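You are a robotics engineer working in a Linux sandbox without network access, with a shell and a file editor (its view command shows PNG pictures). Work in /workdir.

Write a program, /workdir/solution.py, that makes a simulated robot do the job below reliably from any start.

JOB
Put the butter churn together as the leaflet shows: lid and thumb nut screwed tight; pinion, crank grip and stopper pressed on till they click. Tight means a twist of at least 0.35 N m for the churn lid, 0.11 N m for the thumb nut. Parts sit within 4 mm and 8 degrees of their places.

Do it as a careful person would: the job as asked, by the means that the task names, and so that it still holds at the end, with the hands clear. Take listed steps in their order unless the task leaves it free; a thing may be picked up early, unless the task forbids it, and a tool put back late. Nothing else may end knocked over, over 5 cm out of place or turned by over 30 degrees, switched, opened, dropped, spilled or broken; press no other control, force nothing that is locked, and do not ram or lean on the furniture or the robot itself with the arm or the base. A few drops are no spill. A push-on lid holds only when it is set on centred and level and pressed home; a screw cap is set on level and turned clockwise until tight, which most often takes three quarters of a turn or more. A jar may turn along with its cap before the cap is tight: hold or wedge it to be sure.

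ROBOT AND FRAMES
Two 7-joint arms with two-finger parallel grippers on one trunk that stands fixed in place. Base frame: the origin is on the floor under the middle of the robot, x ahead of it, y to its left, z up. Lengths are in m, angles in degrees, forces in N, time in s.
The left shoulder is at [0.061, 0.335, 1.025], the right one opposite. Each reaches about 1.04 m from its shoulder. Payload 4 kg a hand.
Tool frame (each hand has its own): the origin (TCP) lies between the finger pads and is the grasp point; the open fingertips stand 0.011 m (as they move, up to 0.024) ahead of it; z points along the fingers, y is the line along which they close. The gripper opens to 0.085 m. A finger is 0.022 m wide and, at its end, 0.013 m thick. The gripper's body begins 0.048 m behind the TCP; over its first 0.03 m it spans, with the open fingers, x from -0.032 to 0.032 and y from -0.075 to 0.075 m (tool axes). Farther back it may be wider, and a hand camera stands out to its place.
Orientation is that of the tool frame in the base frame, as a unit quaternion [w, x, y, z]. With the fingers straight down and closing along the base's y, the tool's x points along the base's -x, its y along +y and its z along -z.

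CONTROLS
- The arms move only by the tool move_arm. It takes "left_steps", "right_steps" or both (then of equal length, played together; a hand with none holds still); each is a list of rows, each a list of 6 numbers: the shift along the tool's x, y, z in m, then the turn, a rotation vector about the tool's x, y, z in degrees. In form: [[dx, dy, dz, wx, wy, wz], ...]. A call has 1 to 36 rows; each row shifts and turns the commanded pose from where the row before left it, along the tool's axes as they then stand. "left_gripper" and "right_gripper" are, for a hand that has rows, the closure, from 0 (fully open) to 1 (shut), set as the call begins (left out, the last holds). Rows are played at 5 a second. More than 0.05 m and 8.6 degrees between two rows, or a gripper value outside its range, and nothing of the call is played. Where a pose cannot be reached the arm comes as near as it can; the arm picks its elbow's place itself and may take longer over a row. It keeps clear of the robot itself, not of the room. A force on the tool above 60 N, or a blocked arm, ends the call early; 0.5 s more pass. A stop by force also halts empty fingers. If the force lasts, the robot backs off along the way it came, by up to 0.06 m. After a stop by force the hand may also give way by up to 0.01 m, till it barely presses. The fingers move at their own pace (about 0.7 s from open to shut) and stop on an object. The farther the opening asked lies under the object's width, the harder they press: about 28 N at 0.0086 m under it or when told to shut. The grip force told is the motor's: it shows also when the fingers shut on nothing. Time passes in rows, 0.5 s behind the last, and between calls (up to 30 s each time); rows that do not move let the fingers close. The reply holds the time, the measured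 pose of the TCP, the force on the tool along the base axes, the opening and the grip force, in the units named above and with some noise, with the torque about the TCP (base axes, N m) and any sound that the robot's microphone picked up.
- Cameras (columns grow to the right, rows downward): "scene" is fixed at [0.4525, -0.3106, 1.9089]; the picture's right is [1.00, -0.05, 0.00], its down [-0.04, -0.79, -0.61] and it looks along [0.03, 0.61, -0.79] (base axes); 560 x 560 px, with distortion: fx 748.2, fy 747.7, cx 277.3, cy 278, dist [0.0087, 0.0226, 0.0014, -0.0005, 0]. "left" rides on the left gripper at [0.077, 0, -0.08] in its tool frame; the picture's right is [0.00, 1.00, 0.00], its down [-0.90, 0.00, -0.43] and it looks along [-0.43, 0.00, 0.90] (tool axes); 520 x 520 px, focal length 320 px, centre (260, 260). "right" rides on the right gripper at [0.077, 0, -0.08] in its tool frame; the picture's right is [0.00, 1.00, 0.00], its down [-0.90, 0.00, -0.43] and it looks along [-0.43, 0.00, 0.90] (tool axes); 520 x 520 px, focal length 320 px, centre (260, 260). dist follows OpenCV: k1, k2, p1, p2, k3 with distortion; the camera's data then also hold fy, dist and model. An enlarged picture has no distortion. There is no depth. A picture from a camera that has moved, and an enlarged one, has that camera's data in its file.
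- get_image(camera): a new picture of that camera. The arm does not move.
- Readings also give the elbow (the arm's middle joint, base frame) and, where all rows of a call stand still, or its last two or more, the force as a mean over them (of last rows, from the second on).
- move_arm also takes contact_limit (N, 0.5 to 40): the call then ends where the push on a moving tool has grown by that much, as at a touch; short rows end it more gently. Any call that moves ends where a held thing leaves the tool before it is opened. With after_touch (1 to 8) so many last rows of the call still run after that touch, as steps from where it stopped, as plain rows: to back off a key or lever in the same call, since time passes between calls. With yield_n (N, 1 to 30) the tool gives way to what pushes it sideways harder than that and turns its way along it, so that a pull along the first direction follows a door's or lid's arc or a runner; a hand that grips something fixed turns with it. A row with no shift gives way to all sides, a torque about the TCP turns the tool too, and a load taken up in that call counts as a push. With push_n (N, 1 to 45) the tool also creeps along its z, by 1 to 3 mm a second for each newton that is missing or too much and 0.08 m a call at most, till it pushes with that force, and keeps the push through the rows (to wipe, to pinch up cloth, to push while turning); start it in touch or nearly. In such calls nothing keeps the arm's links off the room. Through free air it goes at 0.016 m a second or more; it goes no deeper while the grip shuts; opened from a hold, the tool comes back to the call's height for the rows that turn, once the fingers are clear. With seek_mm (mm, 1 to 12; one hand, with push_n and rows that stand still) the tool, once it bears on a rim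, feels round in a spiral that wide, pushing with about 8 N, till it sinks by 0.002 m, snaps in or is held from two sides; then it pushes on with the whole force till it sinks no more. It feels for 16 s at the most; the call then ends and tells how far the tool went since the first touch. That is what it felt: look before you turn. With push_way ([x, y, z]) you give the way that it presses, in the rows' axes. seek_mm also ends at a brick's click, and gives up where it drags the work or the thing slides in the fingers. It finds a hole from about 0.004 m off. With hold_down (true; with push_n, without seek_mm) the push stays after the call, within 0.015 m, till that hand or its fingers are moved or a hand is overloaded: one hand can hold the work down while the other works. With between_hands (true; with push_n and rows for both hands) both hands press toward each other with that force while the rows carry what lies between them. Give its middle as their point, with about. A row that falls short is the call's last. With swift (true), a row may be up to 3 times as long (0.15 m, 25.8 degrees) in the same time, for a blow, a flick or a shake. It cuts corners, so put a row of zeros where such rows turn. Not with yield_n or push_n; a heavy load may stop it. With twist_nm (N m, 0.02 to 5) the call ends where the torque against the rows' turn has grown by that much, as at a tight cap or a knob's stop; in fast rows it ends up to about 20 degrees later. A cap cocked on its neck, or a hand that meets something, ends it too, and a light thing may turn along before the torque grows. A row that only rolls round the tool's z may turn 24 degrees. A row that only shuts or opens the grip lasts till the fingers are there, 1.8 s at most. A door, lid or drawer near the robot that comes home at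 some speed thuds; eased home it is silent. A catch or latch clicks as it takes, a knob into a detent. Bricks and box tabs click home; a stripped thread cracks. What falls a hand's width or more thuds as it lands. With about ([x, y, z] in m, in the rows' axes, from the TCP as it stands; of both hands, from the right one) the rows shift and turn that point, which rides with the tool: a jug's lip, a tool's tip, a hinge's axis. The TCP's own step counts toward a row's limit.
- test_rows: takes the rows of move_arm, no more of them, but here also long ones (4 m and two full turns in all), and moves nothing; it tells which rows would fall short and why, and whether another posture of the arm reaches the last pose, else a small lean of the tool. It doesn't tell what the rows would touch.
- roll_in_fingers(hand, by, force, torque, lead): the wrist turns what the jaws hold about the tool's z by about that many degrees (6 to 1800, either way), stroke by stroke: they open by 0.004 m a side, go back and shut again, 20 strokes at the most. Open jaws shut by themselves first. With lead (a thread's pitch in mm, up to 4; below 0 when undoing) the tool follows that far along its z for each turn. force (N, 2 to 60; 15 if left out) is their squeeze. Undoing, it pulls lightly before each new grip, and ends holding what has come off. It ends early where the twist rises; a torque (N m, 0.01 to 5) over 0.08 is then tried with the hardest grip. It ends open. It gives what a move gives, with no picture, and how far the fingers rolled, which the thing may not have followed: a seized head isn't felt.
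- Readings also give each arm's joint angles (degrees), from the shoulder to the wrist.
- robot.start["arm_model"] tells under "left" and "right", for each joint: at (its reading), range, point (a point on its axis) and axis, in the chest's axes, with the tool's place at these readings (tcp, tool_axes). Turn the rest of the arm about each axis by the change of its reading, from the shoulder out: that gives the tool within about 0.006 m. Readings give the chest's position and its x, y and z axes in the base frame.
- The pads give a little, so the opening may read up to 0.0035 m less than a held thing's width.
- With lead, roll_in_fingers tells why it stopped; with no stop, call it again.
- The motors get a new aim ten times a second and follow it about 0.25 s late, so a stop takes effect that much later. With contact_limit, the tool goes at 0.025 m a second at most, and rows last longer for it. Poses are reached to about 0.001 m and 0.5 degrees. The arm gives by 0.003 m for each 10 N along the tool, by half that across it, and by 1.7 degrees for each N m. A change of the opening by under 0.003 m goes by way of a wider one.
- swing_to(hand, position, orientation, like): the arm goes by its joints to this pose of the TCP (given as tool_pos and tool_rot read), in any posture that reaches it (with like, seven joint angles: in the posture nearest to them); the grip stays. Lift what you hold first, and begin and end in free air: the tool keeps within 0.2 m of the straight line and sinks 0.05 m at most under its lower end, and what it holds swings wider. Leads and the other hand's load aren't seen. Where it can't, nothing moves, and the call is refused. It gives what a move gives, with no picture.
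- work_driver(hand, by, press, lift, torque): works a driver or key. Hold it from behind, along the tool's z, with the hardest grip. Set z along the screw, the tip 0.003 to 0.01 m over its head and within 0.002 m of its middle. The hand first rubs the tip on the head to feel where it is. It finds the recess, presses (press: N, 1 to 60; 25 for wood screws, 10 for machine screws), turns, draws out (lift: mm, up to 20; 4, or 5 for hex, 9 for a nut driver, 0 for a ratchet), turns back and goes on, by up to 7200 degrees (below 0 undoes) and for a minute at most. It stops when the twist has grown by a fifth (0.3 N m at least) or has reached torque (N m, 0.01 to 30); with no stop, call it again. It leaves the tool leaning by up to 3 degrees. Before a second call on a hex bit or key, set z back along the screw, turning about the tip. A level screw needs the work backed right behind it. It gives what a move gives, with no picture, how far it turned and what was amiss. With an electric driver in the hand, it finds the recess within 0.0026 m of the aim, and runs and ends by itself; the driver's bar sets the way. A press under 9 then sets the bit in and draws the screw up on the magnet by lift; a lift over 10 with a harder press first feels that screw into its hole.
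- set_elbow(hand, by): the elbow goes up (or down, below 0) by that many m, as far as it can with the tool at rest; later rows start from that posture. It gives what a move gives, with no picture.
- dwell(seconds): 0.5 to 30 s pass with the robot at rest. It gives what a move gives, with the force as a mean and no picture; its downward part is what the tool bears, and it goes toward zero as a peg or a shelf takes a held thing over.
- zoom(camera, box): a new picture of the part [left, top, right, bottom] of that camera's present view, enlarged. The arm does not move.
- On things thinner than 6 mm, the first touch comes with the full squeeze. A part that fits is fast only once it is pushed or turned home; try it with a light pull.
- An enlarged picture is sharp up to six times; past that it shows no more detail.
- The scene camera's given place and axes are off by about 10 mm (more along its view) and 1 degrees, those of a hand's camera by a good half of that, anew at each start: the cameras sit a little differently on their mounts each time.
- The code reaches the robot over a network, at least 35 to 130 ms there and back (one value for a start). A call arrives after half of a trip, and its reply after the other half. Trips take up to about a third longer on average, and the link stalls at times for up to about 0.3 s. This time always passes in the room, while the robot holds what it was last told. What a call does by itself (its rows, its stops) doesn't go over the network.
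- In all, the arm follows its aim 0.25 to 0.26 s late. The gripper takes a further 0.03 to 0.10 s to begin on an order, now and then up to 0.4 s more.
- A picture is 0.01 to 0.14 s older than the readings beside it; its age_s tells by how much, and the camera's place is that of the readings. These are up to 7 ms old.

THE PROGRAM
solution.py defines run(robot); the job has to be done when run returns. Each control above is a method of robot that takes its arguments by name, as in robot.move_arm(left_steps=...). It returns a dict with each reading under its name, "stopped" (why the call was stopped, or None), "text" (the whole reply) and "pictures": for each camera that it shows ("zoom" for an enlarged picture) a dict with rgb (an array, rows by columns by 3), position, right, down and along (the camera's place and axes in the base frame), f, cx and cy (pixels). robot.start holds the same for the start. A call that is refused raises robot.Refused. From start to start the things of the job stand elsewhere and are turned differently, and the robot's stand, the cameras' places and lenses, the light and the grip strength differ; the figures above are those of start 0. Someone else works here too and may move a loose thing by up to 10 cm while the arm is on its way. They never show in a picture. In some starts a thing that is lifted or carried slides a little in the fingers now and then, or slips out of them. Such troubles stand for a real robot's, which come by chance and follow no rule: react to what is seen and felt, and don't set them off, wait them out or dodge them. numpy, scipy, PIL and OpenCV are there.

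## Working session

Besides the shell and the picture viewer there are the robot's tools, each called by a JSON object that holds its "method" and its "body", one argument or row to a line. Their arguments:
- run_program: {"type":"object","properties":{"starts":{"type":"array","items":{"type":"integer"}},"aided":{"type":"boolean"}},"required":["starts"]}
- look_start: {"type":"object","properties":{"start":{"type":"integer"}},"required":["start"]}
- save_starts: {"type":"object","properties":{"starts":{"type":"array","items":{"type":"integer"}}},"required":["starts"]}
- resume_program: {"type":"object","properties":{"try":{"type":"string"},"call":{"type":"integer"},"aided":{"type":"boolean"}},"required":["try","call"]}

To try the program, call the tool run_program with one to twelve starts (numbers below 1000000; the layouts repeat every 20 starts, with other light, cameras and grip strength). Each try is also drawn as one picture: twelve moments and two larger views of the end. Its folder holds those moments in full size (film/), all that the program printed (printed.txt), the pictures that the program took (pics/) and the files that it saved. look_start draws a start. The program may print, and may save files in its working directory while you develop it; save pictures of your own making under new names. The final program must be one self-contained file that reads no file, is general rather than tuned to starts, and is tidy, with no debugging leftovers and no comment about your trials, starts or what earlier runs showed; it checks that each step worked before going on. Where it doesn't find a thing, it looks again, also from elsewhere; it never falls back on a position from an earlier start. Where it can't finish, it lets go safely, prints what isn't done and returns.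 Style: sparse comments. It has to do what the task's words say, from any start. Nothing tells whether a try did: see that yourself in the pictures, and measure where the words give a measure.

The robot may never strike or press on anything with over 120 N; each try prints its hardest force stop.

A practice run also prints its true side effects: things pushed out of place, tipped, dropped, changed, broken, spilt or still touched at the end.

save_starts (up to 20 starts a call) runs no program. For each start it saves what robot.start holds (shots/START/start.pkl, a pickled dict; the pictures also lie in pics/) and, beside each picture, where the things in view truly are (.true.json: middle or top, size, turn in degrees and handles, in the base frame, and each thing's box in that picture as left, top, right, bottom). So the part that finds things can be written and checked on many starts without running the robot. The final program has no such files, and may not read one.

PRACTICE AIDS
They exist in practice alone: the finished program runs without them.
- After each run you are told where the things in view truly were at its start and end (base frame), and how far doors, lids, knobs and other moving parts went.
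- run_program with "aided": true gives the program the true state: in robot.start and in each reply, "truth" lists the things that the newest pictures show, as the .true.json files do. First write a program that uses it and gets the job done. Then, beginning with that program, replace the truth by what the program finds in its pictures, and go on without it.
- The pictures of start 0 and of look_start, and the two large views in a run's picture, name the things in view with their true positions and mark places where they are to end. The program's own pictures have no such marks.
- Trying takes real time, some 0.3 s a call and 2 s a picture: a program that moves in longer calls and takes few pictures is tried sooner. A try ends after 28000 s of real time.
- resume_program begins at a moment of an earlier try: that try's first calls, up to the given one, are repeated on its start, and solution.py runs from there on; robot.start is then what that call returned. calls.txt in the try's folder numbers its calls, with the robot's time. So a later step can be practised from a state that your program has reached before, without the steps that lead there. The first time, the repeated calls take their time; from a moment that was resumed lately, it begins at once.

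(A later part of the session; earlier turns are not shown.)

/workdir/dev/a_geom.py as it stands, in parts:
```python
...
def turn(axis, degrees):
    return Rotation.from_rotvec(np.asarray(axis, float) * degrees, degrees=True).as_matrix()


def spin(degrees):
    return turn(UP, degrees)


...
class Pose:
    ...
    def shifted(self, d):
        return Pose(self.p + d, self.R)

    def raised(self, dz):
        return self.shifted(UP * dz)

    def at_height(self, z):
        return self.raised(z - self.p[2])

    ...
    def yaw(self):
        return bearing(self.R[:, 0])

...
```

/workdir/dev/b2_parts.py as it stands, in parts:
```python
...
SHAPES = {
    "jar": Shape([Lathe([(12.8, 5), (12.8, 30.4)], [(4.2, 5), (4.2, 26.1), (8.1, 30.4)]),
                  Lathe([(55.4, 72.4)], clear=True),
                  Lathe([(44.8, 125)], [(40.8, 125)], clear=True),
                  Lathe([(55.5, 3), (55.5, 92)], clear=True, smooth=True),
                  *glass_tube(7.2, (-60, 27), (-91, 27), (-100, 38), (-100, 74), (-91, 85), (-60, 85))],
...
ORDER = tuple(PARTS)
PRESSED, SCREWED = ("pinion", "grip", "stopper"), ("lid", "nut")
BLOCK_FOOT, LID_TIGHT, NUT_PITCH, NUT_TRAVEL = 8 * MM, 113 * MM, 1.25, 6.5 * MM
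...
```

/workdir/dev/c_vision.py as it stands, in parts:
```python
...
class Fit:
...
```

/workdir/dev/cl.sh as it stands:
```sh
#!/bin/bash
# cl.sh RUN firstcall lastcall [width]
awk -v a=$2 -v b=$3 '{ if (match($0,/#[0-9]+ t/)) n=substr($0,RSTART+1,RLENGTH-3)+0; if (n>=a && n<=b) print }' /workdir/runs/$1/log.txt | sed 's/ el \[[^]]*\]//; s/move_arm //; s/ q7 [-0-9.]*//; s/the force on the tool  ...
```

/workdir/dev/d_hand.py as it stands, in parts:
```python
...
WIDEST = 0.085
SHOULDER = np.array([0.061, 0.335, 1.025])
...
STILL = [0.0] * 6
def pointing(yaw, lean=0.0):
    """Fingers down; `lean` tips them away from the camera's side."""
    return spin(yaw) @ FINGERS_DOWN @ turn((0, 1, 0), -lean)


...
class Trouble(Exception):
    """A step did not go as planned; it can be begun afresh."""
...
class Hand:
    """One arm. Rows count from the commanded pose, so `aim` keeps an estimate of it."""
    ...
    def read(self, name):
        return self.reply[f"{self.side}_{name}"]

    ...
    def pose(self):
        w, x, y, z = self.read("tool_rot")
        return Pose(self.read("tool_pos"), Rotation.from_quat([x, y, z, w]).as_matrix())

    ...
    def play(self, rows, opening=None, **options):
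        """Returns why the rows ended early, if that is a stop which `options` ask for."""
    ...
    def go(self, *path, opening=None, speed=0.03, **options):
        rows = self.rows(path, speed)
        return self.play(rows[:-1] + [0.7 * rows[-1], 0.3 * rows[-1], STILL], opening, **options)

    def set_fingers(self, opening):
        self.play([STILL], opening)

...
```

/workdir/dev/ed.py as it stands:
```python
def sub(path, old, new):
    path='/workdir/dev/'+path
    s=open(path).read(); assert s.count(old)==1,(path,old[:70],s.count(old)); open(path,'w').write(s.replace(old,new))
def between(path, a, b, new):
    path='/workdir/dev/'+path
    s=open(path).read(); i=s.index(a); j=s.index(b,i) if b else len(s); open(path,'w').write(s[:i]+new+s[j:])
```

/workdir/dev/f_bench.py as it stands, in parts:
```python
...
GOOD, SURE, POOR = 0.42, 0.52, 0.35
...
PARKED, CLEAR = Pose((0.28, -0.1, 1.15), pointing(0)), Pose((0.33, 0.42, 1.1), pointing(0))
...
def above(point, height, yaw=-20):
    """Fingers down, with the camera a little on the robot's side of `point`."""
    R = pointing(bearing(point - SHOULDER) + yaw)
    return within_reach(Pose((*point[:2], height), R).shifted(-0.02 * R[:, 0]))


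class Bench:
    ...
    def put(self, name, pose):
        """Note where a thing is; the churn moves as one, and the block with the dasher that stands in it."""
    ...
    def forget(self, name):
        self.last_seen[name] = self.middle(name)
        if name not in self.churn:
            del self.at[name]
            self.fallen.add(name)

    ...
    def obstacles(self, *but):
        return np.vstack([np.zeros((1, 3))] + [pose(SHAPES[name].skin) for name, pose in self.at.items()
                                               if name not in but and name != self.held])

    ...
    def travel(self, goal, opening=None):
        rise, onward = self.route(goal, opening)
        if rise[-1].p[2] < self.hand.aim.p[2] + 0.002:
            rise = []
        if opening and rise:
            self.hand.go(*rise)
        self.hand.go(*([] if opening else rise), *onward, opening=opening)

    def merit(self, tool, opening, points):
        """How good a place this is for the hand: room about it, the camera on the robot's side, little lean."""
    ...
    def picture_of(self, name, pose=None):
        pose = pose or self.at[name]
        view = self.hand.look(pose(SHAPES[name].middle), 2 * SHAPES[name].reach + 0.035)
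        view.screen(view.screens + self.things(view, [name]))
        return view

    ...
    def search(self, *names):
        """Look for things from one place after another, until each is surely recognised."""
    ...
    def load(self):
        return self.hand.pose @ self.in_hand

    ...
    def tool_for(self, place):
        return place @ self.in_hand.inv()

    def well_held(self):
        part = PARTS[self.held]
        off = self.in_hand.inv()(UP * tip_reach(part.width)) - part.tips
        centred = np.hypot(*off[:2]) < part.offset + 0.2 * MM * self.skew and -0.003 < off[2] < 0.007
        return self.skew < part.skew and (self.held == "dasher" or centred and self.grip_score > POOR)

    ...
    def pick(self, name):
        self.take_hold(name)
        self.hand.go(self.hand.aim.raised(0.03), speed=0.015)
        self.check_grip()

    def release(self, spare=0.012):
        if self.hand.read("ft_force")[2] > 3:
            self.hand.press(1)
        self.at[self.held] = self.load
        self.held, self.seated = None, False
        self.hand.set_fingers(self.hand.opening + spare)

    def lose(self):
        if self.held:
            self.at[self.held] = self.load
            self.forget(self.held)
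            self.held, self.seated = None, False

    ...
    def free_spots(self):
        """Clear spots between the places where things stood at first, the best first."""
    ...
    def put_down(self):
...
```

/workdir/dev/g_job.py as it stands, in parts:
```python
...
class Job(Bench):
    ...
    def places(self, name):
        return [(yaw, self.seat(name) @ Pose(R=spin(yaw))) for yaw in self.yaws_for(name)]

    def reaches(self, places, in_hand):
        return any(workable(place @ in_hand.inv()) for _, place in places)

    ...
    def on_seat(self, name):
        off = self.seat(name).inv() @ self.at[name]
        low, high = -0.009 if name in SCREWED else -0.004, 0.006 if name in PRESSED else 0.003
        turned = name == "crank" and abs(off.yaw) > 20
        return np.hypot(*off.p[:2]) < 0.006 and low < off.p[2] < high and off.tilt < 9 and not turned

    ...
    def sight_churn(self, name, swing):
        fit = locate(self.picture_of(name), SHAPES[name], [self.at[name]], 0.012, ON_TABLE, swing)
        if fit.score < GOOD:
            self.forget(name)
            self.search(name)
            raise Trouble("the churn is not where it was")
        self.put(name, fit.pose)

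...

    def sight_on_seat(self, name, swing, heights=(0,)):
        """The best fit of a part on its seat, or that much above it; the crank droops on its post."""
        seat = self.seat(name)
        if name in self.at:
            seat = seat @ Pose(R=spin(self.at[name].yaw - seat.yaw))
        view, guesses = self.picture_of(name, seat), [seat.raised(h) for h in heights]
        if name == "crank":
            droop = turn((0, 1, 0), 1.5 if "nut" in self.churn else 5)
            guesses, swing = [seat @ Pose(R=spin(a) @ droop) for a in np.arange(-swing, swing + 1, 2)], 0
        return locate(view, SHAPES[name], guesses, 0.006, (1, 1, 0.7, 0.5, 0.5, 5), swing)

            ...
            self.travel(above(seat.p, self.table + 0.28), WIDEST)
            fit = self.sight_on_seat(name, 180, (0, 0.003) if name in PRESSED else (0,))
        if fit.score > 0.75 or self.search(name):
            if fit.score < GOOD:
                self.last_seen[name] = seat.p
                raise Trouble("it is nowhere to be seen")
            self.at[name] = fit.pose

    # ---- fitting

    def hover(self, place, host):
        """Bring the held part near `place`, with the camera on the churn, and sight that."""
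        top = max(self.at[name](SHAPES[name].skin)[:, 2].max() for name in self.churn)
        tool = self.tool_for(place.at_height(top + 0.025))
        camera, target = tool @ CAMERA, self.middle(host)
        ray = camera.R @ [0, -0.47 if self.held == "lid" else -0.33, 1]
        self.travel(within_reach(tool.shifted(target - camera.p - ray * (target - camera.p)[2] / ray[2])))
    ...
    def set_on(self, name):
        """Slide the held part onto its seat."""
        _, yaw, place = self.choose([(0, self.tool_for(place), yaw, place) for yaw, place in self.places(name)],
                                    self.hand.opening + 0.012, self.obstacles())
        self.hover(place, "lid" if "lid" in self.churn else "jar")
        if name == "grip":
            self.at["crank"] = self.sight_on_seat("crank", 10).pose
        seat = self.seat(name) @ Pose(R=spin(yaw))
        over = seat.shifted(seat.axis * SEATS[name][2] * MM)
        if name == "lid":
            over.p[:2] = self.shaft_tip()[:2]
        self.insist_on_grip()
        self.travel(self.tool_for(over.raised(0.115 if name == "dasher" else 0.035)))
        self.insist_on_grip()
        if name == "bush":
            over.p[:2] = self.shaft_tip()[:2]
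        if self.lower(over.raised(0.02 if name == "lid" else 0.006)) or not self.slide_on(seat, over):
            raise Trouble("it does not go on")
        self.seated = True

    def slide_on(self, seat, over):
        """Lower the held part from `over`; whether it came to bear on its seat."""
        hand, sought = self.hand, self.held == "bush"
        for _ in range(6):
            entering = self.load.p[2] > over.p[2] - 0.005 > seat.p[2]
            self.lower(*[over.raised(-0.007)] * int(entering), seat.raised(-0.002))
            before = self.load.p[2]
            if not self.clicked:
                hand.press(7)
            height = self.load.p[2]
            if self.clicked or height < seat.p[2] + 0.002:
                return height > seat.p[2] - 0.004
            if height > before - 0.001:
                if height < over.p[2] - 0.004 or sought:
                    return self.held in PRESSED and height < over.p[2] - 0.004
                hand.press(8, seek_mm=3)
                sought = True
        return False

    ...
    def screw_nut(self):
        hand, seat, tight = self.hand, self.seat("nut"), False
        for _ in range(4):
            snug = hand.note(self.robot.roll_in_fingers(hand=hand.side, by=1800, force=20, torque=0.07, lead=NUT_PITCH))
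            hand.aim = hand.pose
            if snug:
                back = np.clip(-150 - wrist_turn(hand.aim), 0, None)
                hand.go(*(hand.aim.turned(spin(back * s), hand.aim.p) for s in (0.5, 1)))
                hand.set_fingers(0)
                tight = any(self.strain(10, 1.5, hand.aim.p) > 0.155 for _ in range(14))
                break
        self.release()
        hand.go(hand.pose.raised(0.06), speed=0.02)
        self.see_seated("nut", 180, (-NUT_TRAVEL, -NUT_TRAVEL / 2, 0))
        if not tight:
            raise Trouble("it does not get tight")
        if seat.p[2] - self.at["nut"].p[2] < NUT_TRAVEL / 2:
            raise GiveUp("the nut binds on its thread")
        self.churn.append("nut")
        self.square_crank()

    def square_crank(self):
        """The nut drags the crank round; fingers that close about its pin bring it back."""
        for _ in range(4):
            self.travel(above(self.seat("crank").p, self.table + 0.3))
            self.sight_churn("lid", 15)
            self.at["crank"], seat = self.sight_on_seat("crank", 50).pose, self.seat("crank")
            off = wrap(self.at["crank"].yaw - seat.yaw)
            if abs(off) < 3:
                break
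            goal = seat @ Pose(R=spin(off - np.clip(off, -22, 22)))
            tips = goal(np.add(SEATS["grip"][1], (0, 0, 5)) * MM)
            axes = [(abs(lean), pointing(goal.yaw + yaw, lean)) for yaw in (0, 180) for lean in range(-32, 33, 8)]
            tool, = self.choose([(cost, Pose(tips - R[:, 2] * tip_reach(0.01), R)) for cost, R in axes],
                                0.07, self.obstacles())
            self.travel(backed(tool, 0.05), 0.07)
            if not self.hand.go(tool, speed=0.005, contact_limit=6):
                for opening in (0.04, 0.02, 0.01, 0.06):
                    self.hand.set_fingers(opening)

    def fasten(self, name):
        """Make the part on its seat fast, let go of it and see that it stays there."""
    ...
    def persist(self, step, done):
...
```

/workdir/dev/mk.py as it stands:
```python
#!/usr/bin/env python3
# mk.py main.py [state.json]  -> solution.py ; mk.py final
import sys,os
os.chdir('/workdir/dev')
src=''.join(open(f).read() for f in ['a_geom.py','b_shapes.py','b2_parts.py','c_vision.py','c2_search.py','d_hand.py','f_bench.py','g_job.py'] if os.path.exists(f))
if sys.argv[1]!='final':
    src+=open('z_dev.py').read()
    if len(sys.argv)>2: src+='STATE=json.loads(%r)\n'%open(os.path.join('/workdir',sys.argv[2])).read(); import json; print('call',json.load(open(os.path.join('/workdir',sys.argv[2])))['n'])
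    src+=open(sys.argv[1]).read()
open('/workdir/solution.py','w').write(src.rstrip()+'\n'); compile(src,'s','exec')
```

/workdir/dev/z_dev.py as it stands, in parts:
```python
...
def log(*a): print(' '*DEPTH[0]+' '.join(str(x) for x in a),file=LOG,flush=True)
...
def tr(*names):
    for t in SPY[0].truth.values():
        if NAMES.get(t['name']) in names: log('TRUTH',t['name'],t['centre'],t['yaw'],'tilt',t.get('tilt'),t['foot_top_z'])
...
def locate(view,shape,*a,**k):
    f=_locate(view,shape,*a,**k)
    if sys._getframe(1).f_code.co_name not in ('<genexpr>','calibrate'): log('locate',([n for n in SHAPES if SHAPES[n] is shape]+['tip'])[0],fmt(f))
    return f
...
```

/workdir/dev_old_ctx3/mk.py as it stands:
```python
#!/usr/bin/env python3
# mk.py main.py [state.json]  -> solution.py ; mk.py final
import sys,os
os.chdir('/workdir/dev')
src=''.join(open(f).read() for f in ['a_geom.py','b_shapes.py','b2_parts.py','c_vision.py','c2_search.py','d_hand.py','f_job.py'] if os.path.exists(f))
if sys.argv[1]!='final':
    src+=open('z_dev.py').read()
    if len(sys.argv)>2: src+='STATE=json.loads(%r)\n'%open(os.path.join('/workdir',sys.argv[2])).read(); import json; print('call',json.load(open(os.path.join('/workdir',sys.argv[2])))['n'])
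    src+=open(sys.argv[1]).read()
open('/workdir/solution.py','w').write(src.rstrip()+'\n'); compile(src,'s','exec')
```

```bash
cd /workdir && dev/cl.sh 027_start12 160 182 150 | grep -v "{2} "; dev/cl.sh 027_start12 338 359 150| grep -v "{2} "; dev/cl.sh 027_start14 286 312 150| grep -v "{2} "
```

```text
 #160 t234.9 {5} (349.3,446.5,807.0 yaw -20.0 tilt 0.1) F [0.3, 0.0, 0.2] Tz 0.0 w 0.0266
 grip bush s=0.80 skew 0.6 (0.6,-0.4,-35.7 yaw 20.5 tilt 0.6) True
> set_on bush
 #162 t239.1 {17} (555.3,468.5,999.0 yaw -26.9 tilt 0.7) F [0.4, 0.5, -0.8] Tz 0.01 w 0.0266
 locate lid Fit(507.3,493.7,852.9 yaw -36.9 tilt 0.0) s=0.57
 grip bush s=0.88 skew 0.6 (0.6,-0.4,-35.7 yaw 20.5 tilt 0.6) True
 #165 t241.6 {6} (506.5,494.5,978.7 yaw -27.4 tilt 0.7) F [-0.1, 0.0, -0.2] Tz 0.01 w 0.0266
 grip bush s=0.86 skew 0.5 (0.4,-0.4,-35.6 yaw 20.5 tilt 0.5) True
 > shaft_tip
  locate tip Fit(508.2,492.8,746.4 yaw -30.4 tilt 0.0) s=0.88
 < shaft_tip [0.5082 0.4928 0.9084] 
 #168 t244.0 {8, cl: 6} (508.4,494.8,950.3 yaw -27.4 tilt 0.6) F [-0.1, 0.0, 0.2] Tz -0.01 w 0.0266
 > slide_on (507.3,493.7,873.6 yaw -6.9 tilt 0.0) (508.2,492.8,908.6 yaw -6.9 tilt 0.0)
  #169 t246.4 {12, cl: 6} (508.8,494.6,920.2 yaw -27.4 tilt 0.7) F [0.1, 0.9, 0.5] Tz -0.01 w 0.0266 stopped in row 9 : TOUCH
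  #170 t248.0 {5, push_n: 7.0} (508.7,494.6,920.0 yaw -27.4 tilt 0.5) F [-1.2, -2.4, 7.4] Tz 0.01 w 0.0266
 < slide_on False 
! set_on Trouble('it does not go on')
> set_on bush
 #171 t250.6 {10} (537.1,448.6,995.2 yaw -57.0 tilt 0.6) F [-0.2, 0.0, -0.2] Tz 0.01 w 0.0266
 locate lid Fit(508.2,493.4,852.9 yaw -37.0 tilt 0.0) s=0.57
 grip bush s=0.87 skew 0.7 (0.6,-0.4,-35.6 yaw 20.5 tilt 0.7) True
 #175 t254.2 {6} (509.4,494.7,978.7 yaw -57.4 tilt 0.5) F [-0.2, 0.5, -0.1] Tz 0.01 w 0.0266
 grip bush s=0.86 skew 0.4 (0.4,-0.4,-35.6 yaw 20.5 tilt 0.4) True
 > shaft_tip
  locate tip Fit(508.1,492.9,746.4 yaw -61.7 tilt 0.0) s=0.88
 < shaft_tip [0.5081 0.4929 0.9084] 
 #178 t256.7 {8, cl: 6} (508.2,493.8,950.2 yaw -57.5 tilt 0.5) F [-0.1, -0.8, -0.1] Tz -0.05 w 0.0266
 > slide_on (508.2,493.4,873.6 yaw -37.0 tilt 0.0) (508.1,492.9,908.6 yaw -37.0 tilt 0.0)
  #179 t259.0 {12, cl: 6} (508.6,493.8,919.7 yaw -57.5 tilt 0.5) F [0.8, -0.4, -0.4] Tz -0.01 w 0.0266 stopped in row 9 : TOUCH
  #180 t260.6 {5, push_n: 7.0} (507.8,493.5,913.7 yaw -57.5 tilt 0.6) F [-2.5, -2.2, 1.1] Tz 0.01 w 0.0266
  #181 t262.0 {4, cl: 6} (508.3,493.3,909.3 yaw -57.5 tilt 0.6) F [-3.7, -1.9, 4.8] Tz 0.01 w 0.0266
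  #182 t263.5 {5, push_n: 7.0} (508.3,493.3,909.2 yaw -57.5 tilt 0.6) F [-4.2, -4.1, 6.5] Tz 0.0 w 0.0266
 < slide_on True 
> fasten bush
 #339 t668.4 {8, cl: 6} (485.4,516.8,921.8 yaw -36.6 tilt 0.8) F [-0.7, 0.6, 0.4] Tz 0.02 w 0.0208
 > slide_on (484.5,515.6,871.6 yaw -37.0 tilt 0.0) (484.5,515.6,881.6 yaw -37.0 tilt 0.0)
  #340 t669.8 {7, cl: 6} (486.0,516.3,914.2 yaw -36.6 tilt 0.8) F [-0.5, 0.5, 0.8] Tz -0.02 w 0.0208 stopped in row 4 : TOUCH
  #341 t671.4 {5, push_n: 7.0} (485.4,516.0,913.1 yaw -36.7 tilt 0.7) F [-0.9, -2.4, 5.5] Tz 0.02 w 0.0208
  #342 t672.6 {6, cl: 6} (484.7,515.6,911.4 yaw -36.7 tilt 0.8) F [-1.3, -2.5, 0.5] Tz 0.0 w 0.0208 stopped in row 3 : TOUCH
  #343 t674.2 {5, push_n: 7.0} (485.0,516.4,905.1 yaw -36.6 tilt 1.1) F [-1.2, -1.2, 3.3] Tz 0.03 w 0.0208
 < slide_on True 
> fasten stopper
 #344 t675.8 {5, push_n: 7.0} (485.0,516.5,905.1 yaw -36.6 tilt 1.0) F [-2.7, -1.5, 5.0] Tz 0.03 w 0.0208
 #345 t677.3 {5, push_n: 12.0} (485.0,516.6,905.0 yaw -36.7 tilt 0.9) F [-3.0, -3.1, 11.5] Tz -0.06 w 0.0208
 #346 t678.9 {5, push_n: 18.0} (485.1,516.6,905.0 yaw -36.7 tilt 0.9) F [-4.9, -2.6, 17.1] Tz -0.03 w 0.0208
 #347 t680.5 {5, push_n: 1.0} (485.0,516.5,905.2 yaw -36.6 tilt 1.1) F [-1.0, -1.2, -0.3] Tz 0.03 w 0.0208
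 #348 t681.4 {1, gripper: 0.614} (485.0,516.5,905.2 yaw -36.6 tilt 1.1) F [-0.4, -0.2, -0.7] Tz 0.0 w 0.0321
 TRUTH churn jar [0.49, 0.513, 0.802] -40.0 tilt 0 [0.74, 0.865]
 TRUTH stopper [0.484, 0.517, 0.885] -11.0 tilt 0 [0.871, 0.899]
! fasten Trouble('it does not click')
> fasten stopper
 #349 t683.3 {4} (484.6,515.5,950.5 yaw -36.6 tilt 1.1) F [-0.2, 1.0, -1.0] Tz -0.03 w 0.0321
 #350 t685.2 {7, gripper: 0.494} (484.1,515.6,967.1 yaw -59.9 tilt 0.3) F [-0.5, 0.4, -1.2] Tz 0.0 w 0.0433
 locate stopper Fit(484.2,518.7,872.8 yaw -37.3 tilt 0.9) s=0.85
 AT stopper (484.2,518.7,872.8 yaw -37.3 tilt 0.9) mid [0.4844 0.5185 0.8868]
 TRUTH stopper [0.484, 0.517, 0.885] -11.0 tilt 0 [0.871, 0.899]
 #352 t687.1 {3, cl: 6} (484.9,518.5,948.0 yaw -59.9 tilt 0.8) F [0.0, 0.7, 0.7] Tz 0.01 w 0.0433
 #353 t689.7 {10, cl: 6} (484.5,518.4,908.3 yaw -59.9 tilt 0.9) F [-0.1, 0.0, -0.5] Tz 0.0 w 0.0433
 #354 t690.8 {1, gripper: 1.0} (483.7,517.7,908.4 yaw -60.0 tilt 0.9) F [-2.9, -1.1, 1.4] Tz -0.01 w 0.0207 heard: snap
 #355 t691.8 {1, gripper: 0.615} (484.8,517.9,908.3 yaw -60.0 tilt 0.9) F [-0.1, 0.9, 0.1] Tz 0.01 w 0.0326
 #356 t693.4 {5} (486.0,517.4,968.3 yaw -60.0 tilt 0.9) F [-0.3, 0.0, -0.2] Tz 0.0 w 0.0326
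 locate stopper Fit(484.5,518.2,872.3 yaw -37.0 tilt 0.3) s=0.79
 TRUTH churn jar [0.49, 0.513, 0.802] -40.0 tilt 0 [0.74, 0.865]
 TRUTH stopper [0.484, 0.517, 0.885] -11.0 tilt 0 [0.871, 0.899]
> withdraw
 #358 t697.1 {14} (331.7,418.5,1099.7 yaw 0.0 tilt 0.3) F [-0.1, 0.9, 1.0] Tz 0.02 w 0.0326
EVENTS bush@170:T it does not go on nut@250:T the fingers missed it nut@253:T it is not where it was stopper@348:T it does not click
RES 281 MB 114 s
 #286 t586.0 {21} (597.4,517.3,1026.1 yaw -23.2 tilt 6.5) F [-0.4, 0.1, 0.4] Tz 0.03 w 0.0256
 locate lid Fit(564.7,532.6,853.3 yaw -23.1 tilt 0.0) s=0.63
 locate crank Fit(598.1,518.0,919.4 yaw -16.2 tilt 1.6) s=0.72
 grip grip s=0.65 skew 8.2 (-5.3,0.0,-48.0 yaw 40.3 tilt 8.2) True
 #290 t589.0 {6} (656.1,499.8,1033.2 yaw -16.3 tilt 6.5) F [-0.1, 0.3, 0.3] Tz -0.01 w 0.0256
 grip grip s=0.62 skew 8.0 (-5.2,-0.0,-48.0 yaw 40.2 tilt 8.0) True
 #292 t591.4 {8, cl: 6} (656.2,499.7,1003.8 yaw -16.3 tilt 6.5) F [0.4, -0.7, -0.1] Tz 0.01 w 0.0256
 > slide_on (656.0,501.2,929.7 yaw 23.8 tilt 1.6) (656.5,501.0,949.7 yaw 23.8 tilt 1.6)
  #293 t592.9 {9, cl: 6} (656.4,500.4,997.0 yaw -16.3 tilt 6.5) F [0.3, -0.8, 1.2] Tz 0.02 w 0.0256 stopped in row 4 : TOUCH
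  #294 t594.5 {5, push_n: 7.0} (656.4,501.1,996.3 yaw -16.3 tilt 6.7) F [1.0, -1.6, 6.6] Tz 0.02 w 0.0256
  #295 t611.3 {5, push_n: 8.0, seek_mm: 3} (656.0,500.9,995.4 yaw -17.1 tilt 6.4) F [-1.1, 0.4, 7.8] Tz -0.06 w 0.0256 the left tool went since the fi
  #296 t612.6 {8, cl: 6} (655.6,501.6,996.0 yaw -16.4 tilt 6.4) F [-1.8, 0.6, 3.0] Tz -0.03 w 0.0256 stopped in row 4 : TOUCH
  #297 t614.3 {5, push_n: 7.0} (656.4,500.9,995.4 yaw -16.3 tilt 6.2) F [-0.5, 0.2, 7.4] Tz -0.03 w 0.0256
 < slide_on False 
! set_on Trouble('it does not go on')
> set_on grip
 #298 t616.8 {9} (591.0,505.4,1023.1 yaw -46.0 tilt 6.7) F [0.0, 1.3, 0.2] Tz 0.01 w 0.0256
 locate lid Fit(569.4,531.6,853.3 yaw -23.5 tilt 0.0) s=0.66
 locate crank Fit(603.1,516.8,919.4 yaw -22.7 tilt 1.7) s=0.73
 grip grip s=0.66 skew 0.8 (-1.0,-0.3,-47.9 yaw 39.9 tilt 0.8) True
 #303 t623.5 {8} (658.5,491.1,1033.2 yaw -52.5 tilt 0.9) F [0.1, 0.0, -0.9] Tz -0.02 w 0.0256
 grip grip s=0.65 skew 0.9 (-1.0,-0.3,-47.9 yaw 39.9 tilt 0.9) True
 #306 t626.8 {8, cl: 6} (661.7,492.2,1003.7 yaw -52.5 tilt 0.9) F [-0.2, 0.4, 0.8] Tz 0.01 w 0.0256
 > slide_on (658.7,493.4,929.6 yaw -12.7 tilt 1.7) (659.2,493.1,949.6 yaw -12.7 tilt 1.7)
  #307 t628.4 {9, cl: 6} (661.2,492.4,993.1 yaw -52.4 tilt 1.2) F [-3.1, 1.9, -0.2] Tz -0.01 w 0.0256 stopped in row 5 : TOUCH
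  #308 t630.0 {5, push_n: 7.0} (661.7,492.2,981.3 yaw -52.5 tilt 1.2) F [-2.6, 1.0, 0.7] Tz -0.01 w 0.0256
  #309 t631.4 {4, cl: 6} (661.4,491.6,977.1 yaw -53.0 tilt 1.4) F [-2.1, 0.4, 2.3] Tz 0.01 w 0.0256
  #310 t633.0 {5, push_n: 7.0} (661.7,491.4,975.9 yaw -53.0 tilt 1.4) F [-2.2, 0.6, 6.1] Tz 0.05 w 0.0256 heard: snap
 < slide_on True 
> fasten grip
 #311 t634.6 {5, push_n: 1.0} (661.6,491.6,976.2 yaw -52.9 tilt 1.3) F [-2.6, 0.5, 0.9] Tz 0.0 w 0.0256
 #312 t635.6 {1, gripper: 0.558} (661.7,491.3,976.0 yaw -53.0 tilt 1.0) F [0.0, -0.2, -0.6] Tz 0.0 w 0.0379
```

```bash
cd /workdir && python3 - <<'E'
import re,glob
for d in sorted(glob.glob('runs/02[4567]*')):
    L=open(d+'/log.txt').read()
    m=re.search(r'grip lid [^\n]*\(([-\d.]+),([-\d.]+),([-\d.]+) yaw[^\n]*\n(?:[^\n]*\n){0,2}? *> slide_on \([\d.]+,[\d.]+,([\d.]+) yaw ([-\d.]+)[^\n]*\n((?:  #[^\n]*\n)+)',L)
    if not m: print(d,'none'); continue
    zs=[float(x) for x in re.findall(r'\([\d.]+,[\d.]+,([\d.]+) yaw',m.group(6))]
    print(d[5:],[round(z+float(m.group(3))-float(m.group(4)),1) for z in zs],end='; ')
E
```

```text
024_start10 [-1.3, -1.3]; runs/024_start13 none
runs/024_start17 none
024_start2 [-0.7, -0.7]; 024_start4 [-0.8, -0.8]; 024_start6 [-0.2, -0.2]; 025_start0 [1.9, 1.9]; 025_start10 [-1.0, -1.1]; 025_start13 [-1.0, -1.1]; 025_start17 [-0.8, -0.9]; 025_start4 [-0.7, -0.7]; 025_start6 [-0.5, -0.5]; 026_start1 [-0.2, -1.4]; 026_start3 [-0.9, -1.0]; 026_start5 [-0.6, -0.9]; 026_start7 [-1.4, -1.5]; 026_start8 [-0.4, -0.4]; 026_start9 [-0.0, -0.0]; 027_start11 [0.1, 0.1]; 027_start12 [0.5, 0.4]; 027_start14 [-1.3, -1.3]; 027_start15 [-0.5, -0.5]; 027_start16 [1.7, 1.6]; 027_start18 [2.1, 2.1]; 027_start19 [-0.9, -1.0]; 
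```

```bash
cd /workdir && python3 - <<'E'
exec(open('/workdir/dev/ed.py').read())
f='g_job.py'
between(f,'    def sight_on_seat(self','    # ---- fitting','''    def look_over(self, name):
        """Go above a seat and sight the churn, which work on it may have dragged."""
        self.travel(above(self.seat(name).p, self.table + 0.3), WIDEST)
        if "lid" in self.churn:
            self.sight_churn("lid", 20)

    def sight_on_seat(self, name, swing):
        """The best fit of a part on its seat, fast or still loose; the crank droops on its post."""
        seat = self.seat(name)
        if name in self.at:
            seat = seat @ Pose(R=spin(self.at[name].yaw - seat.yaw))
        heights = (-NUT_TRAVEL, -NUT_TRAVEL / 2) if name == "nut" else (0.003,) if name in PRESSED else ()
        view, guesses = self.picture_of(name, seat), [seat.raised(h) for h in (0, *heights)]
        if name == "crank":
            droop = turn((0, 1, 0), 1.5 if "nut" in self.churn else 5)
            guesses, swing = [seat @ Pose(R=spin(a) @ droop) for a in np.arange(-swing, swing + 1, 2)], 0
        return locate(view, SHAPES[name], guesses, 0.006, (1, 1, 0.7, 0.5, 0.5, 5), swing)

    def see_seated(self, name, swing):
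        fit = self.sight_on_seat(name, swing)
        self.at[name] = fit.pose
        if name not in PRESSED and not (fit.score > GOOD and self.on_seat(name)):
            self.forget(name)
            raise Trouble("it did not stay on its seat")

    def find(self, name):
        """A part that fell near the churn may have landed on its seat."""
        seat, fit = self.seat(name), Fit(None, 0.0)
        if np.linalg.norm((self.last_seen.get(name, SHOULDER) - seat.p)[:2]) < 0.05:
            self.look_over(name)
            fit = self.sight_on_seat(name, 180)
        if fit.score > 0.75 or self.search(name):
            if fit.score < GOOD:
                self.last_seen[name] = seat.p
                raise Trouble("it is nowhere to be seen")
            self.at[name] = fit.pose

''')
sub(f,'''        hand.go(hand.pose.raised(0.06), speed=0.02)
        self.see_seated("nut", 180, (-NUT_TRAVEL, -NUT_TRAVEL / 2, 0))
''','''        self.put("lid", self.at["lid"].shifted((self.at["nut"].p - seat.p) * [1, 1, 0]))
        self.look_over("nut")
        self.see_seated("nut", 180)
''')
sub(f,'''            self.travel(above(self.seat("crank").p, self.table + 0.3))
            self.sight_churn("lid", 15)
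''','')
sub(f,'''                    self.hand.set_fingers(opening)
''','''                    self.hand.set_fingers(opening)
            self.look_over("crank")
''')
sub(f,'''not self.slide_on(seat, over):
''','''not self.slide_on(seat, over):
            self.hand.go(self.tool_for(self.load.at_height(over.p[2] + 0.025)), speed=0.008)
''')
sub(f,'height < seat.p[2] + 0.002:','height < seat.p[2] + (0.004 if self.held == "lid" else 0.002):')
E
cat > dev/e13.py <<'E'
# stress: lay each part down, then recover it
def assemble(self):
    Hand(self.robot, "right").go(PARKED)
    self.persist(self.look_round, lambda: self.surveyed)
    rng=np.random.default_rng(int(abs(self.hand.pose.p[0])*1e5))
    for name in ORDER[::-1]:
        n0=SPY[0].n; log('=====',name)
        def step():
            try:
                if name not in self.at: self.find(name)
                elif not self.held: self.pick(name)
                else: self.put_down()
            except Exception as e: EVENTS.append(f'{name}@{SPY[0].n}:{type(e).__name__[0]} {str(e)[:22]}'); raise
        ok=lambda: self.held and self.well_held() and self.reaches(self.places(name) if name in('dasher','lid') else [(0,Pose((.55,.48,.92),spin(a))) for a in range(0,360,20)],self.in_hand)
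        try:
            self.persist(step,ok)
            spot=self.free_spots()[0][1]
            for _ in range(50):
                tool=Pose((*spot[:2],self.table+(.13 if name in('dasher','lid') else .075)),pointing(rng.uniform(-120,20))@turn((1,0,0) if name=='crank' else (0,1,0),rng.choice([-1,1])*(60 if name in('gear','lid','crank') else 40)))
                if self.merit(tool,.05,self.obstacles())>5: break
            else: log('no drop pose'); self.put_down(); continue
            self.travel(tool); self.release(0.03); self.forget(name); self.hand.play([STILL]*5)
            n0=SPY[0].n; self.find(name); t=self.at[name].tilt
            self.persist(step,ok)
            EVENTS.append(f'{name} OK t{t:.0f} {SPY[0].n-n0}'); self.put_down()
        except (GiveUp,Trouble) as e:
            EVENTS.append(f'{name} FAIL@{SPY[0].n} {e}')
            if self.held: self.hand.set_fingers(.085); self.lose()
    tr(*ORDER)
Job.assemble=assemble
E
dev/mk.py e13.py
```

```text
(no output)
```

{"method": "run_program", "body": {
  "starts": [20,21,23,25],
  "aided": true
}}

```text
start 20: the program ran to its end; ended at 1353 s after 541 calls; force stops 0; side effects: none; picture: runs/028_start20/film.png
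truly, at the start (base frame, m): churn jar middle [0.559, 0.545, 0.802], turned -41.0 degrees; churn dasher middle [0.431, 0.673, 0.829], turned 10.0 degrees; shaft bush middle [0.323, 0.51, 0.75], turned 50.0 degrees; drive gear middle [0.275, 0.688, 0.752], turned 51.0 degrees; churn crank middle [0.519, 0.332, 0.756], turned -53.0 degrees; churn lid middle [0.679, 0.374, 0.782], turned -22.0 degrees; pinion gear middle [0.406, 0.561, 0.75], turned 73.0 degrees; thumb nut middle [0.602, 0.255, 0.751], turned 55.0 degrees; crank grip middle [0.802, 0.265, 0.762], turned 57.0 degrees; stopper middle [0.377, 0.773, 0.754], turned 35.0 degrees; dasher block middle [0.431, 0.673, 0.754], turned 10.0 degrees; churn leaflet middle [0.736, 0.722, 0.873], turned -66.0 degrees
truly, at the end (base frame, m): churn jar middle [0.559, 0.545, 0.802], turned -41.0 degrees; churn dasher middle [0.277, 0.635, 0.765], turned -166.0 degrees; shaft bush middle [0.375, 0.556, 0.75], turned 96.0 degrees; drive gear middle [0.275, 0.689, 0.752], turned -31.0 degrees; churn crank middle [0.554, 0.426, 0.751], turned -50.0 degrees; churn lid middle [0.675, 0.316, 0.782], turned 144.0 degrees; pinion gear middle [0.476, 0.396, 0.75], turned -173.0 degrees; thumb nut middle [0.615, 0.256, 0.751], turned 57.0 degrees; crank grip middle [0.609, 0.388, 0.752], turned 180.0 degrees; stopper middle [0.414, 0.476, 0.754], turned 27.0 degrees
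The churn is put together.
stopper OK t90 27; grip@149:T the fingers met someth; grip@154:T the fingers met someth; grip@159:T the fingers met someth; grip@164:T the fingers met someth; grip@169:T the fingers met someth; grip@174:T the fingers met someth; grip@179:T the fingers met someth; grip@184:T the fingers met someth; grip@189:T the fingers met someth; grip@194:T the fingers met someth; grip FAIL@194 the fingers met something; nut OK t0 13; crank@246:T the fingers missed it; crank@255:T the fingers met someth; crank@260:T the fingers met someth; crank@265:T the fingers met someth; crank@270:T the fingers met someth; crank@275:T the fingers met someth; crank@280:T the fingers met someth; crank@285:T the fingers met someth; crank@290:T the fingers met someth; crank@295:T the fingers met someth; crank FAIL@295 the fingers met something; gear OK t0 25; pinion@357:T the fingers met someth; pinion OK t91 31; bush OK t65 28; lid OK t0 11; dasher@449:T it is not where it was; dasher@500:T the fingers met someth; dasher@505:T the fingers met someth; dasher@511:T the fingers met someth; dasher@516:T the fingers met someth; dasher OK t102 67

start 21: the program ran to its end; ended at 1791 s after 902 calls; force stops 0; side effects: none; picture: runs/028_start21/film.png
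truly, at the start (base frame, m): churn jar middle [0.516, 0.508, 0.802], turned -27.0 degrees; churn dasher middle [0.478, 0.706, 0.829], turned 63.0 degrees; shaft bush middle [0.437, 0.431, 0.75], turned 46.0 degrees; drive gear middle [0.308, 0.642, 0.752], turned 51.0 degrees; churn crank middle [0.533, 0.284, 0.756], turned -44.0 degrees; churn lid middle [0.701, 0.391, 0.782], turned -45.0 degrees; pinion gear middle [0.339, 0.543, 0.75], turned 77.0 degrees; thumb nut middle [0.651, 0.267, 0.751], turned 40.0 degrees; crank grip middle [0.79, 0.261, 0.762], turned 10.0 degrees; stopper middle [0.451, 0.785, 0.754], turned 11.0 degrees; dasher block middle [0.478, 0.706, 0.754], turned 63.0 degrees
truly, at the end (base frame, m): 
The churn is put together.
stopper OK t90 37; grip FAIL@365 it cannot be grasped squarely; nut FAIL@612 it cannot be grasped squarely; crank@615:T it is not where it was; crank OK t0 14; gear OK t0 26; pinion OK t0 36; bush OK t180 54; lid OK t0 12; dasher OK t79 21

start 23: the program ran to its end; ended at 1812 s after 702 calls; force stops 0; side effects: none; picture: runs/028_start23/film.png
truly, at the start (base frame, m): churn jar middle [0.5, 0.498, 0.802], turned -43.0 degrees; churn dasher middle [0.504, 0.675, 0.829], turned 28.0 degrees; shaft bush middle [0.323, 0.487, 0.75], turned 31.0 degrees; drive gear middle [0.276, 0.625, 0.752], turned 40.0 degrees; churn crank middle [0.583, 0.3, 0.756], turned -61.0 degrees; churn lid middle [0.716, 0.381, 0.782], turned -35.0 degrees; pinion gear middle [0.402, 0.657, 0.75], turned 23.0 degrees; thumb nut middle [0.517, 0.287, 0.751], turned 30.0 degrees; crank grip middle [0.617, 0.214, 0.762], turned 52.0 degrees; stopper middle [0.472, 0.752, 0.754], turned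 75.0 degrees; dasher block middle [0.504, 0.675, 0.754], turned 28.0 degrees; churn leaflet middle [0.806, 0.634, 0.873], turned -41.0 degrees
truly, at the end (base frame, m): churn jar middle [0.5, 0.498, 0.802], turned -43.0 degrees; churn dasher middle [0.393, 0.697, 0.765], turned -30.0 degrees; shaft bush middle [0.576, 0.355, 0.75], turned -57.0 degrees; drive gear middle [0.294, 0.635, 0.752], turned -21.0 degrees; churn crank middle [0.616, 0.215, 0.756], turned 131.0 degrees; churn lid middle [0.677, 0.415, 0.782], turned -27.0 degrees; pinion gear middle [0.557, 0.295, 0.75], turned -87.0 degrees; thumb nut middle [0.496, 0.334, 0.751], turned 70.0 degrees; crank grip middle [0.641, 0.313, 0.762], turned 33.0 degrees; stopper middle [0.355, 0.575, 0.754], turned 62.0 degrees
The churn is put together.
stopper@66:T it is not where it was; stopper OK t90 43; grip OK t84 22; nut OK t180 41; crank OK t0 14; gear OK t0 19; pinion OK t90 36; bush OK t180 44; lid OK t0 14; dasher FAIL@700 it cannot be grasped squarely

start 25: the program ran to its end; ended at 2343 s after 910 calls; force stops 0; side effects: none; picture: runs/028_start25/film.png
truly, at the start (base frame, m): churn jar middle [0.577, 0.522, 0.802], turned -26.0 degrees; churn dasher middle [0.409, 0.611, 0.829], turned 72.0 degrees; shaft bush middle [0.459, 0.426, 0.75], turned 28.0 degrees; drive gear middle [0.305, 0.648, 0.752], turned 33.0 degrees; churn crank middle [0.539, 0.301, 0.756], turned -50.0 degrees; churn lid middle [0.683, 0.368, 0.782], turned -27.0 degrees; pinion gear middle [0.349, 0.521, 0.75], turned 49.0 degrees; thumb nut middle [0.61, 0.241, 0.751], turned 29.0 degrees; crank grip middle [0.82, 0.335, 0.762], turned 49.0 degrees; stopper middle [0.328, 0.719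, 0.754], turned 75.0 degrees; dasher block middle [0.409, 0.611, 0.754], turned 72.0 degrees; churn leaflet middle [0.697, 0.76, 0.873], turned -47.0 degrees
truly, at the end (base frame, m): 
The churn is put together.
stopper FAIL@319 it cannot be grasped squarely; grip@341:T stopped in row 31 (lef; grip OK t84 22; nut@382:T stopped in row 5 (left; nut@395:T out of reach; nut OK t180 36; nut FAIL@403 out of reach; crank@406:T out of reach; crank@449:T the fingers missed it; crank@476:T out of reach; crank OK t90 169; gear OK t0 13; pinion@651:T it does not stay in pl; pinion@660:T it does not stay in pl; pinion@669:T it does not stay in pl; pinion@678:T it does not stay in pl; pinion@683:T stopped in row 13 (lef; pinion@691:T it does not stay in pl; pinion@700:T it does not stay in pl; pinion@702:T stopped in row 6 (left; pinion@710:T it does not stay in pl; pinion@719:T it does not stay in pl; pinion FAIL@719 it does not stay in place; bush@772:T the fingers met someth; bush@793:T stopped in row 25 (lef; bush OK t64 76; lid OK t0 13; dasher OK t102 57
```

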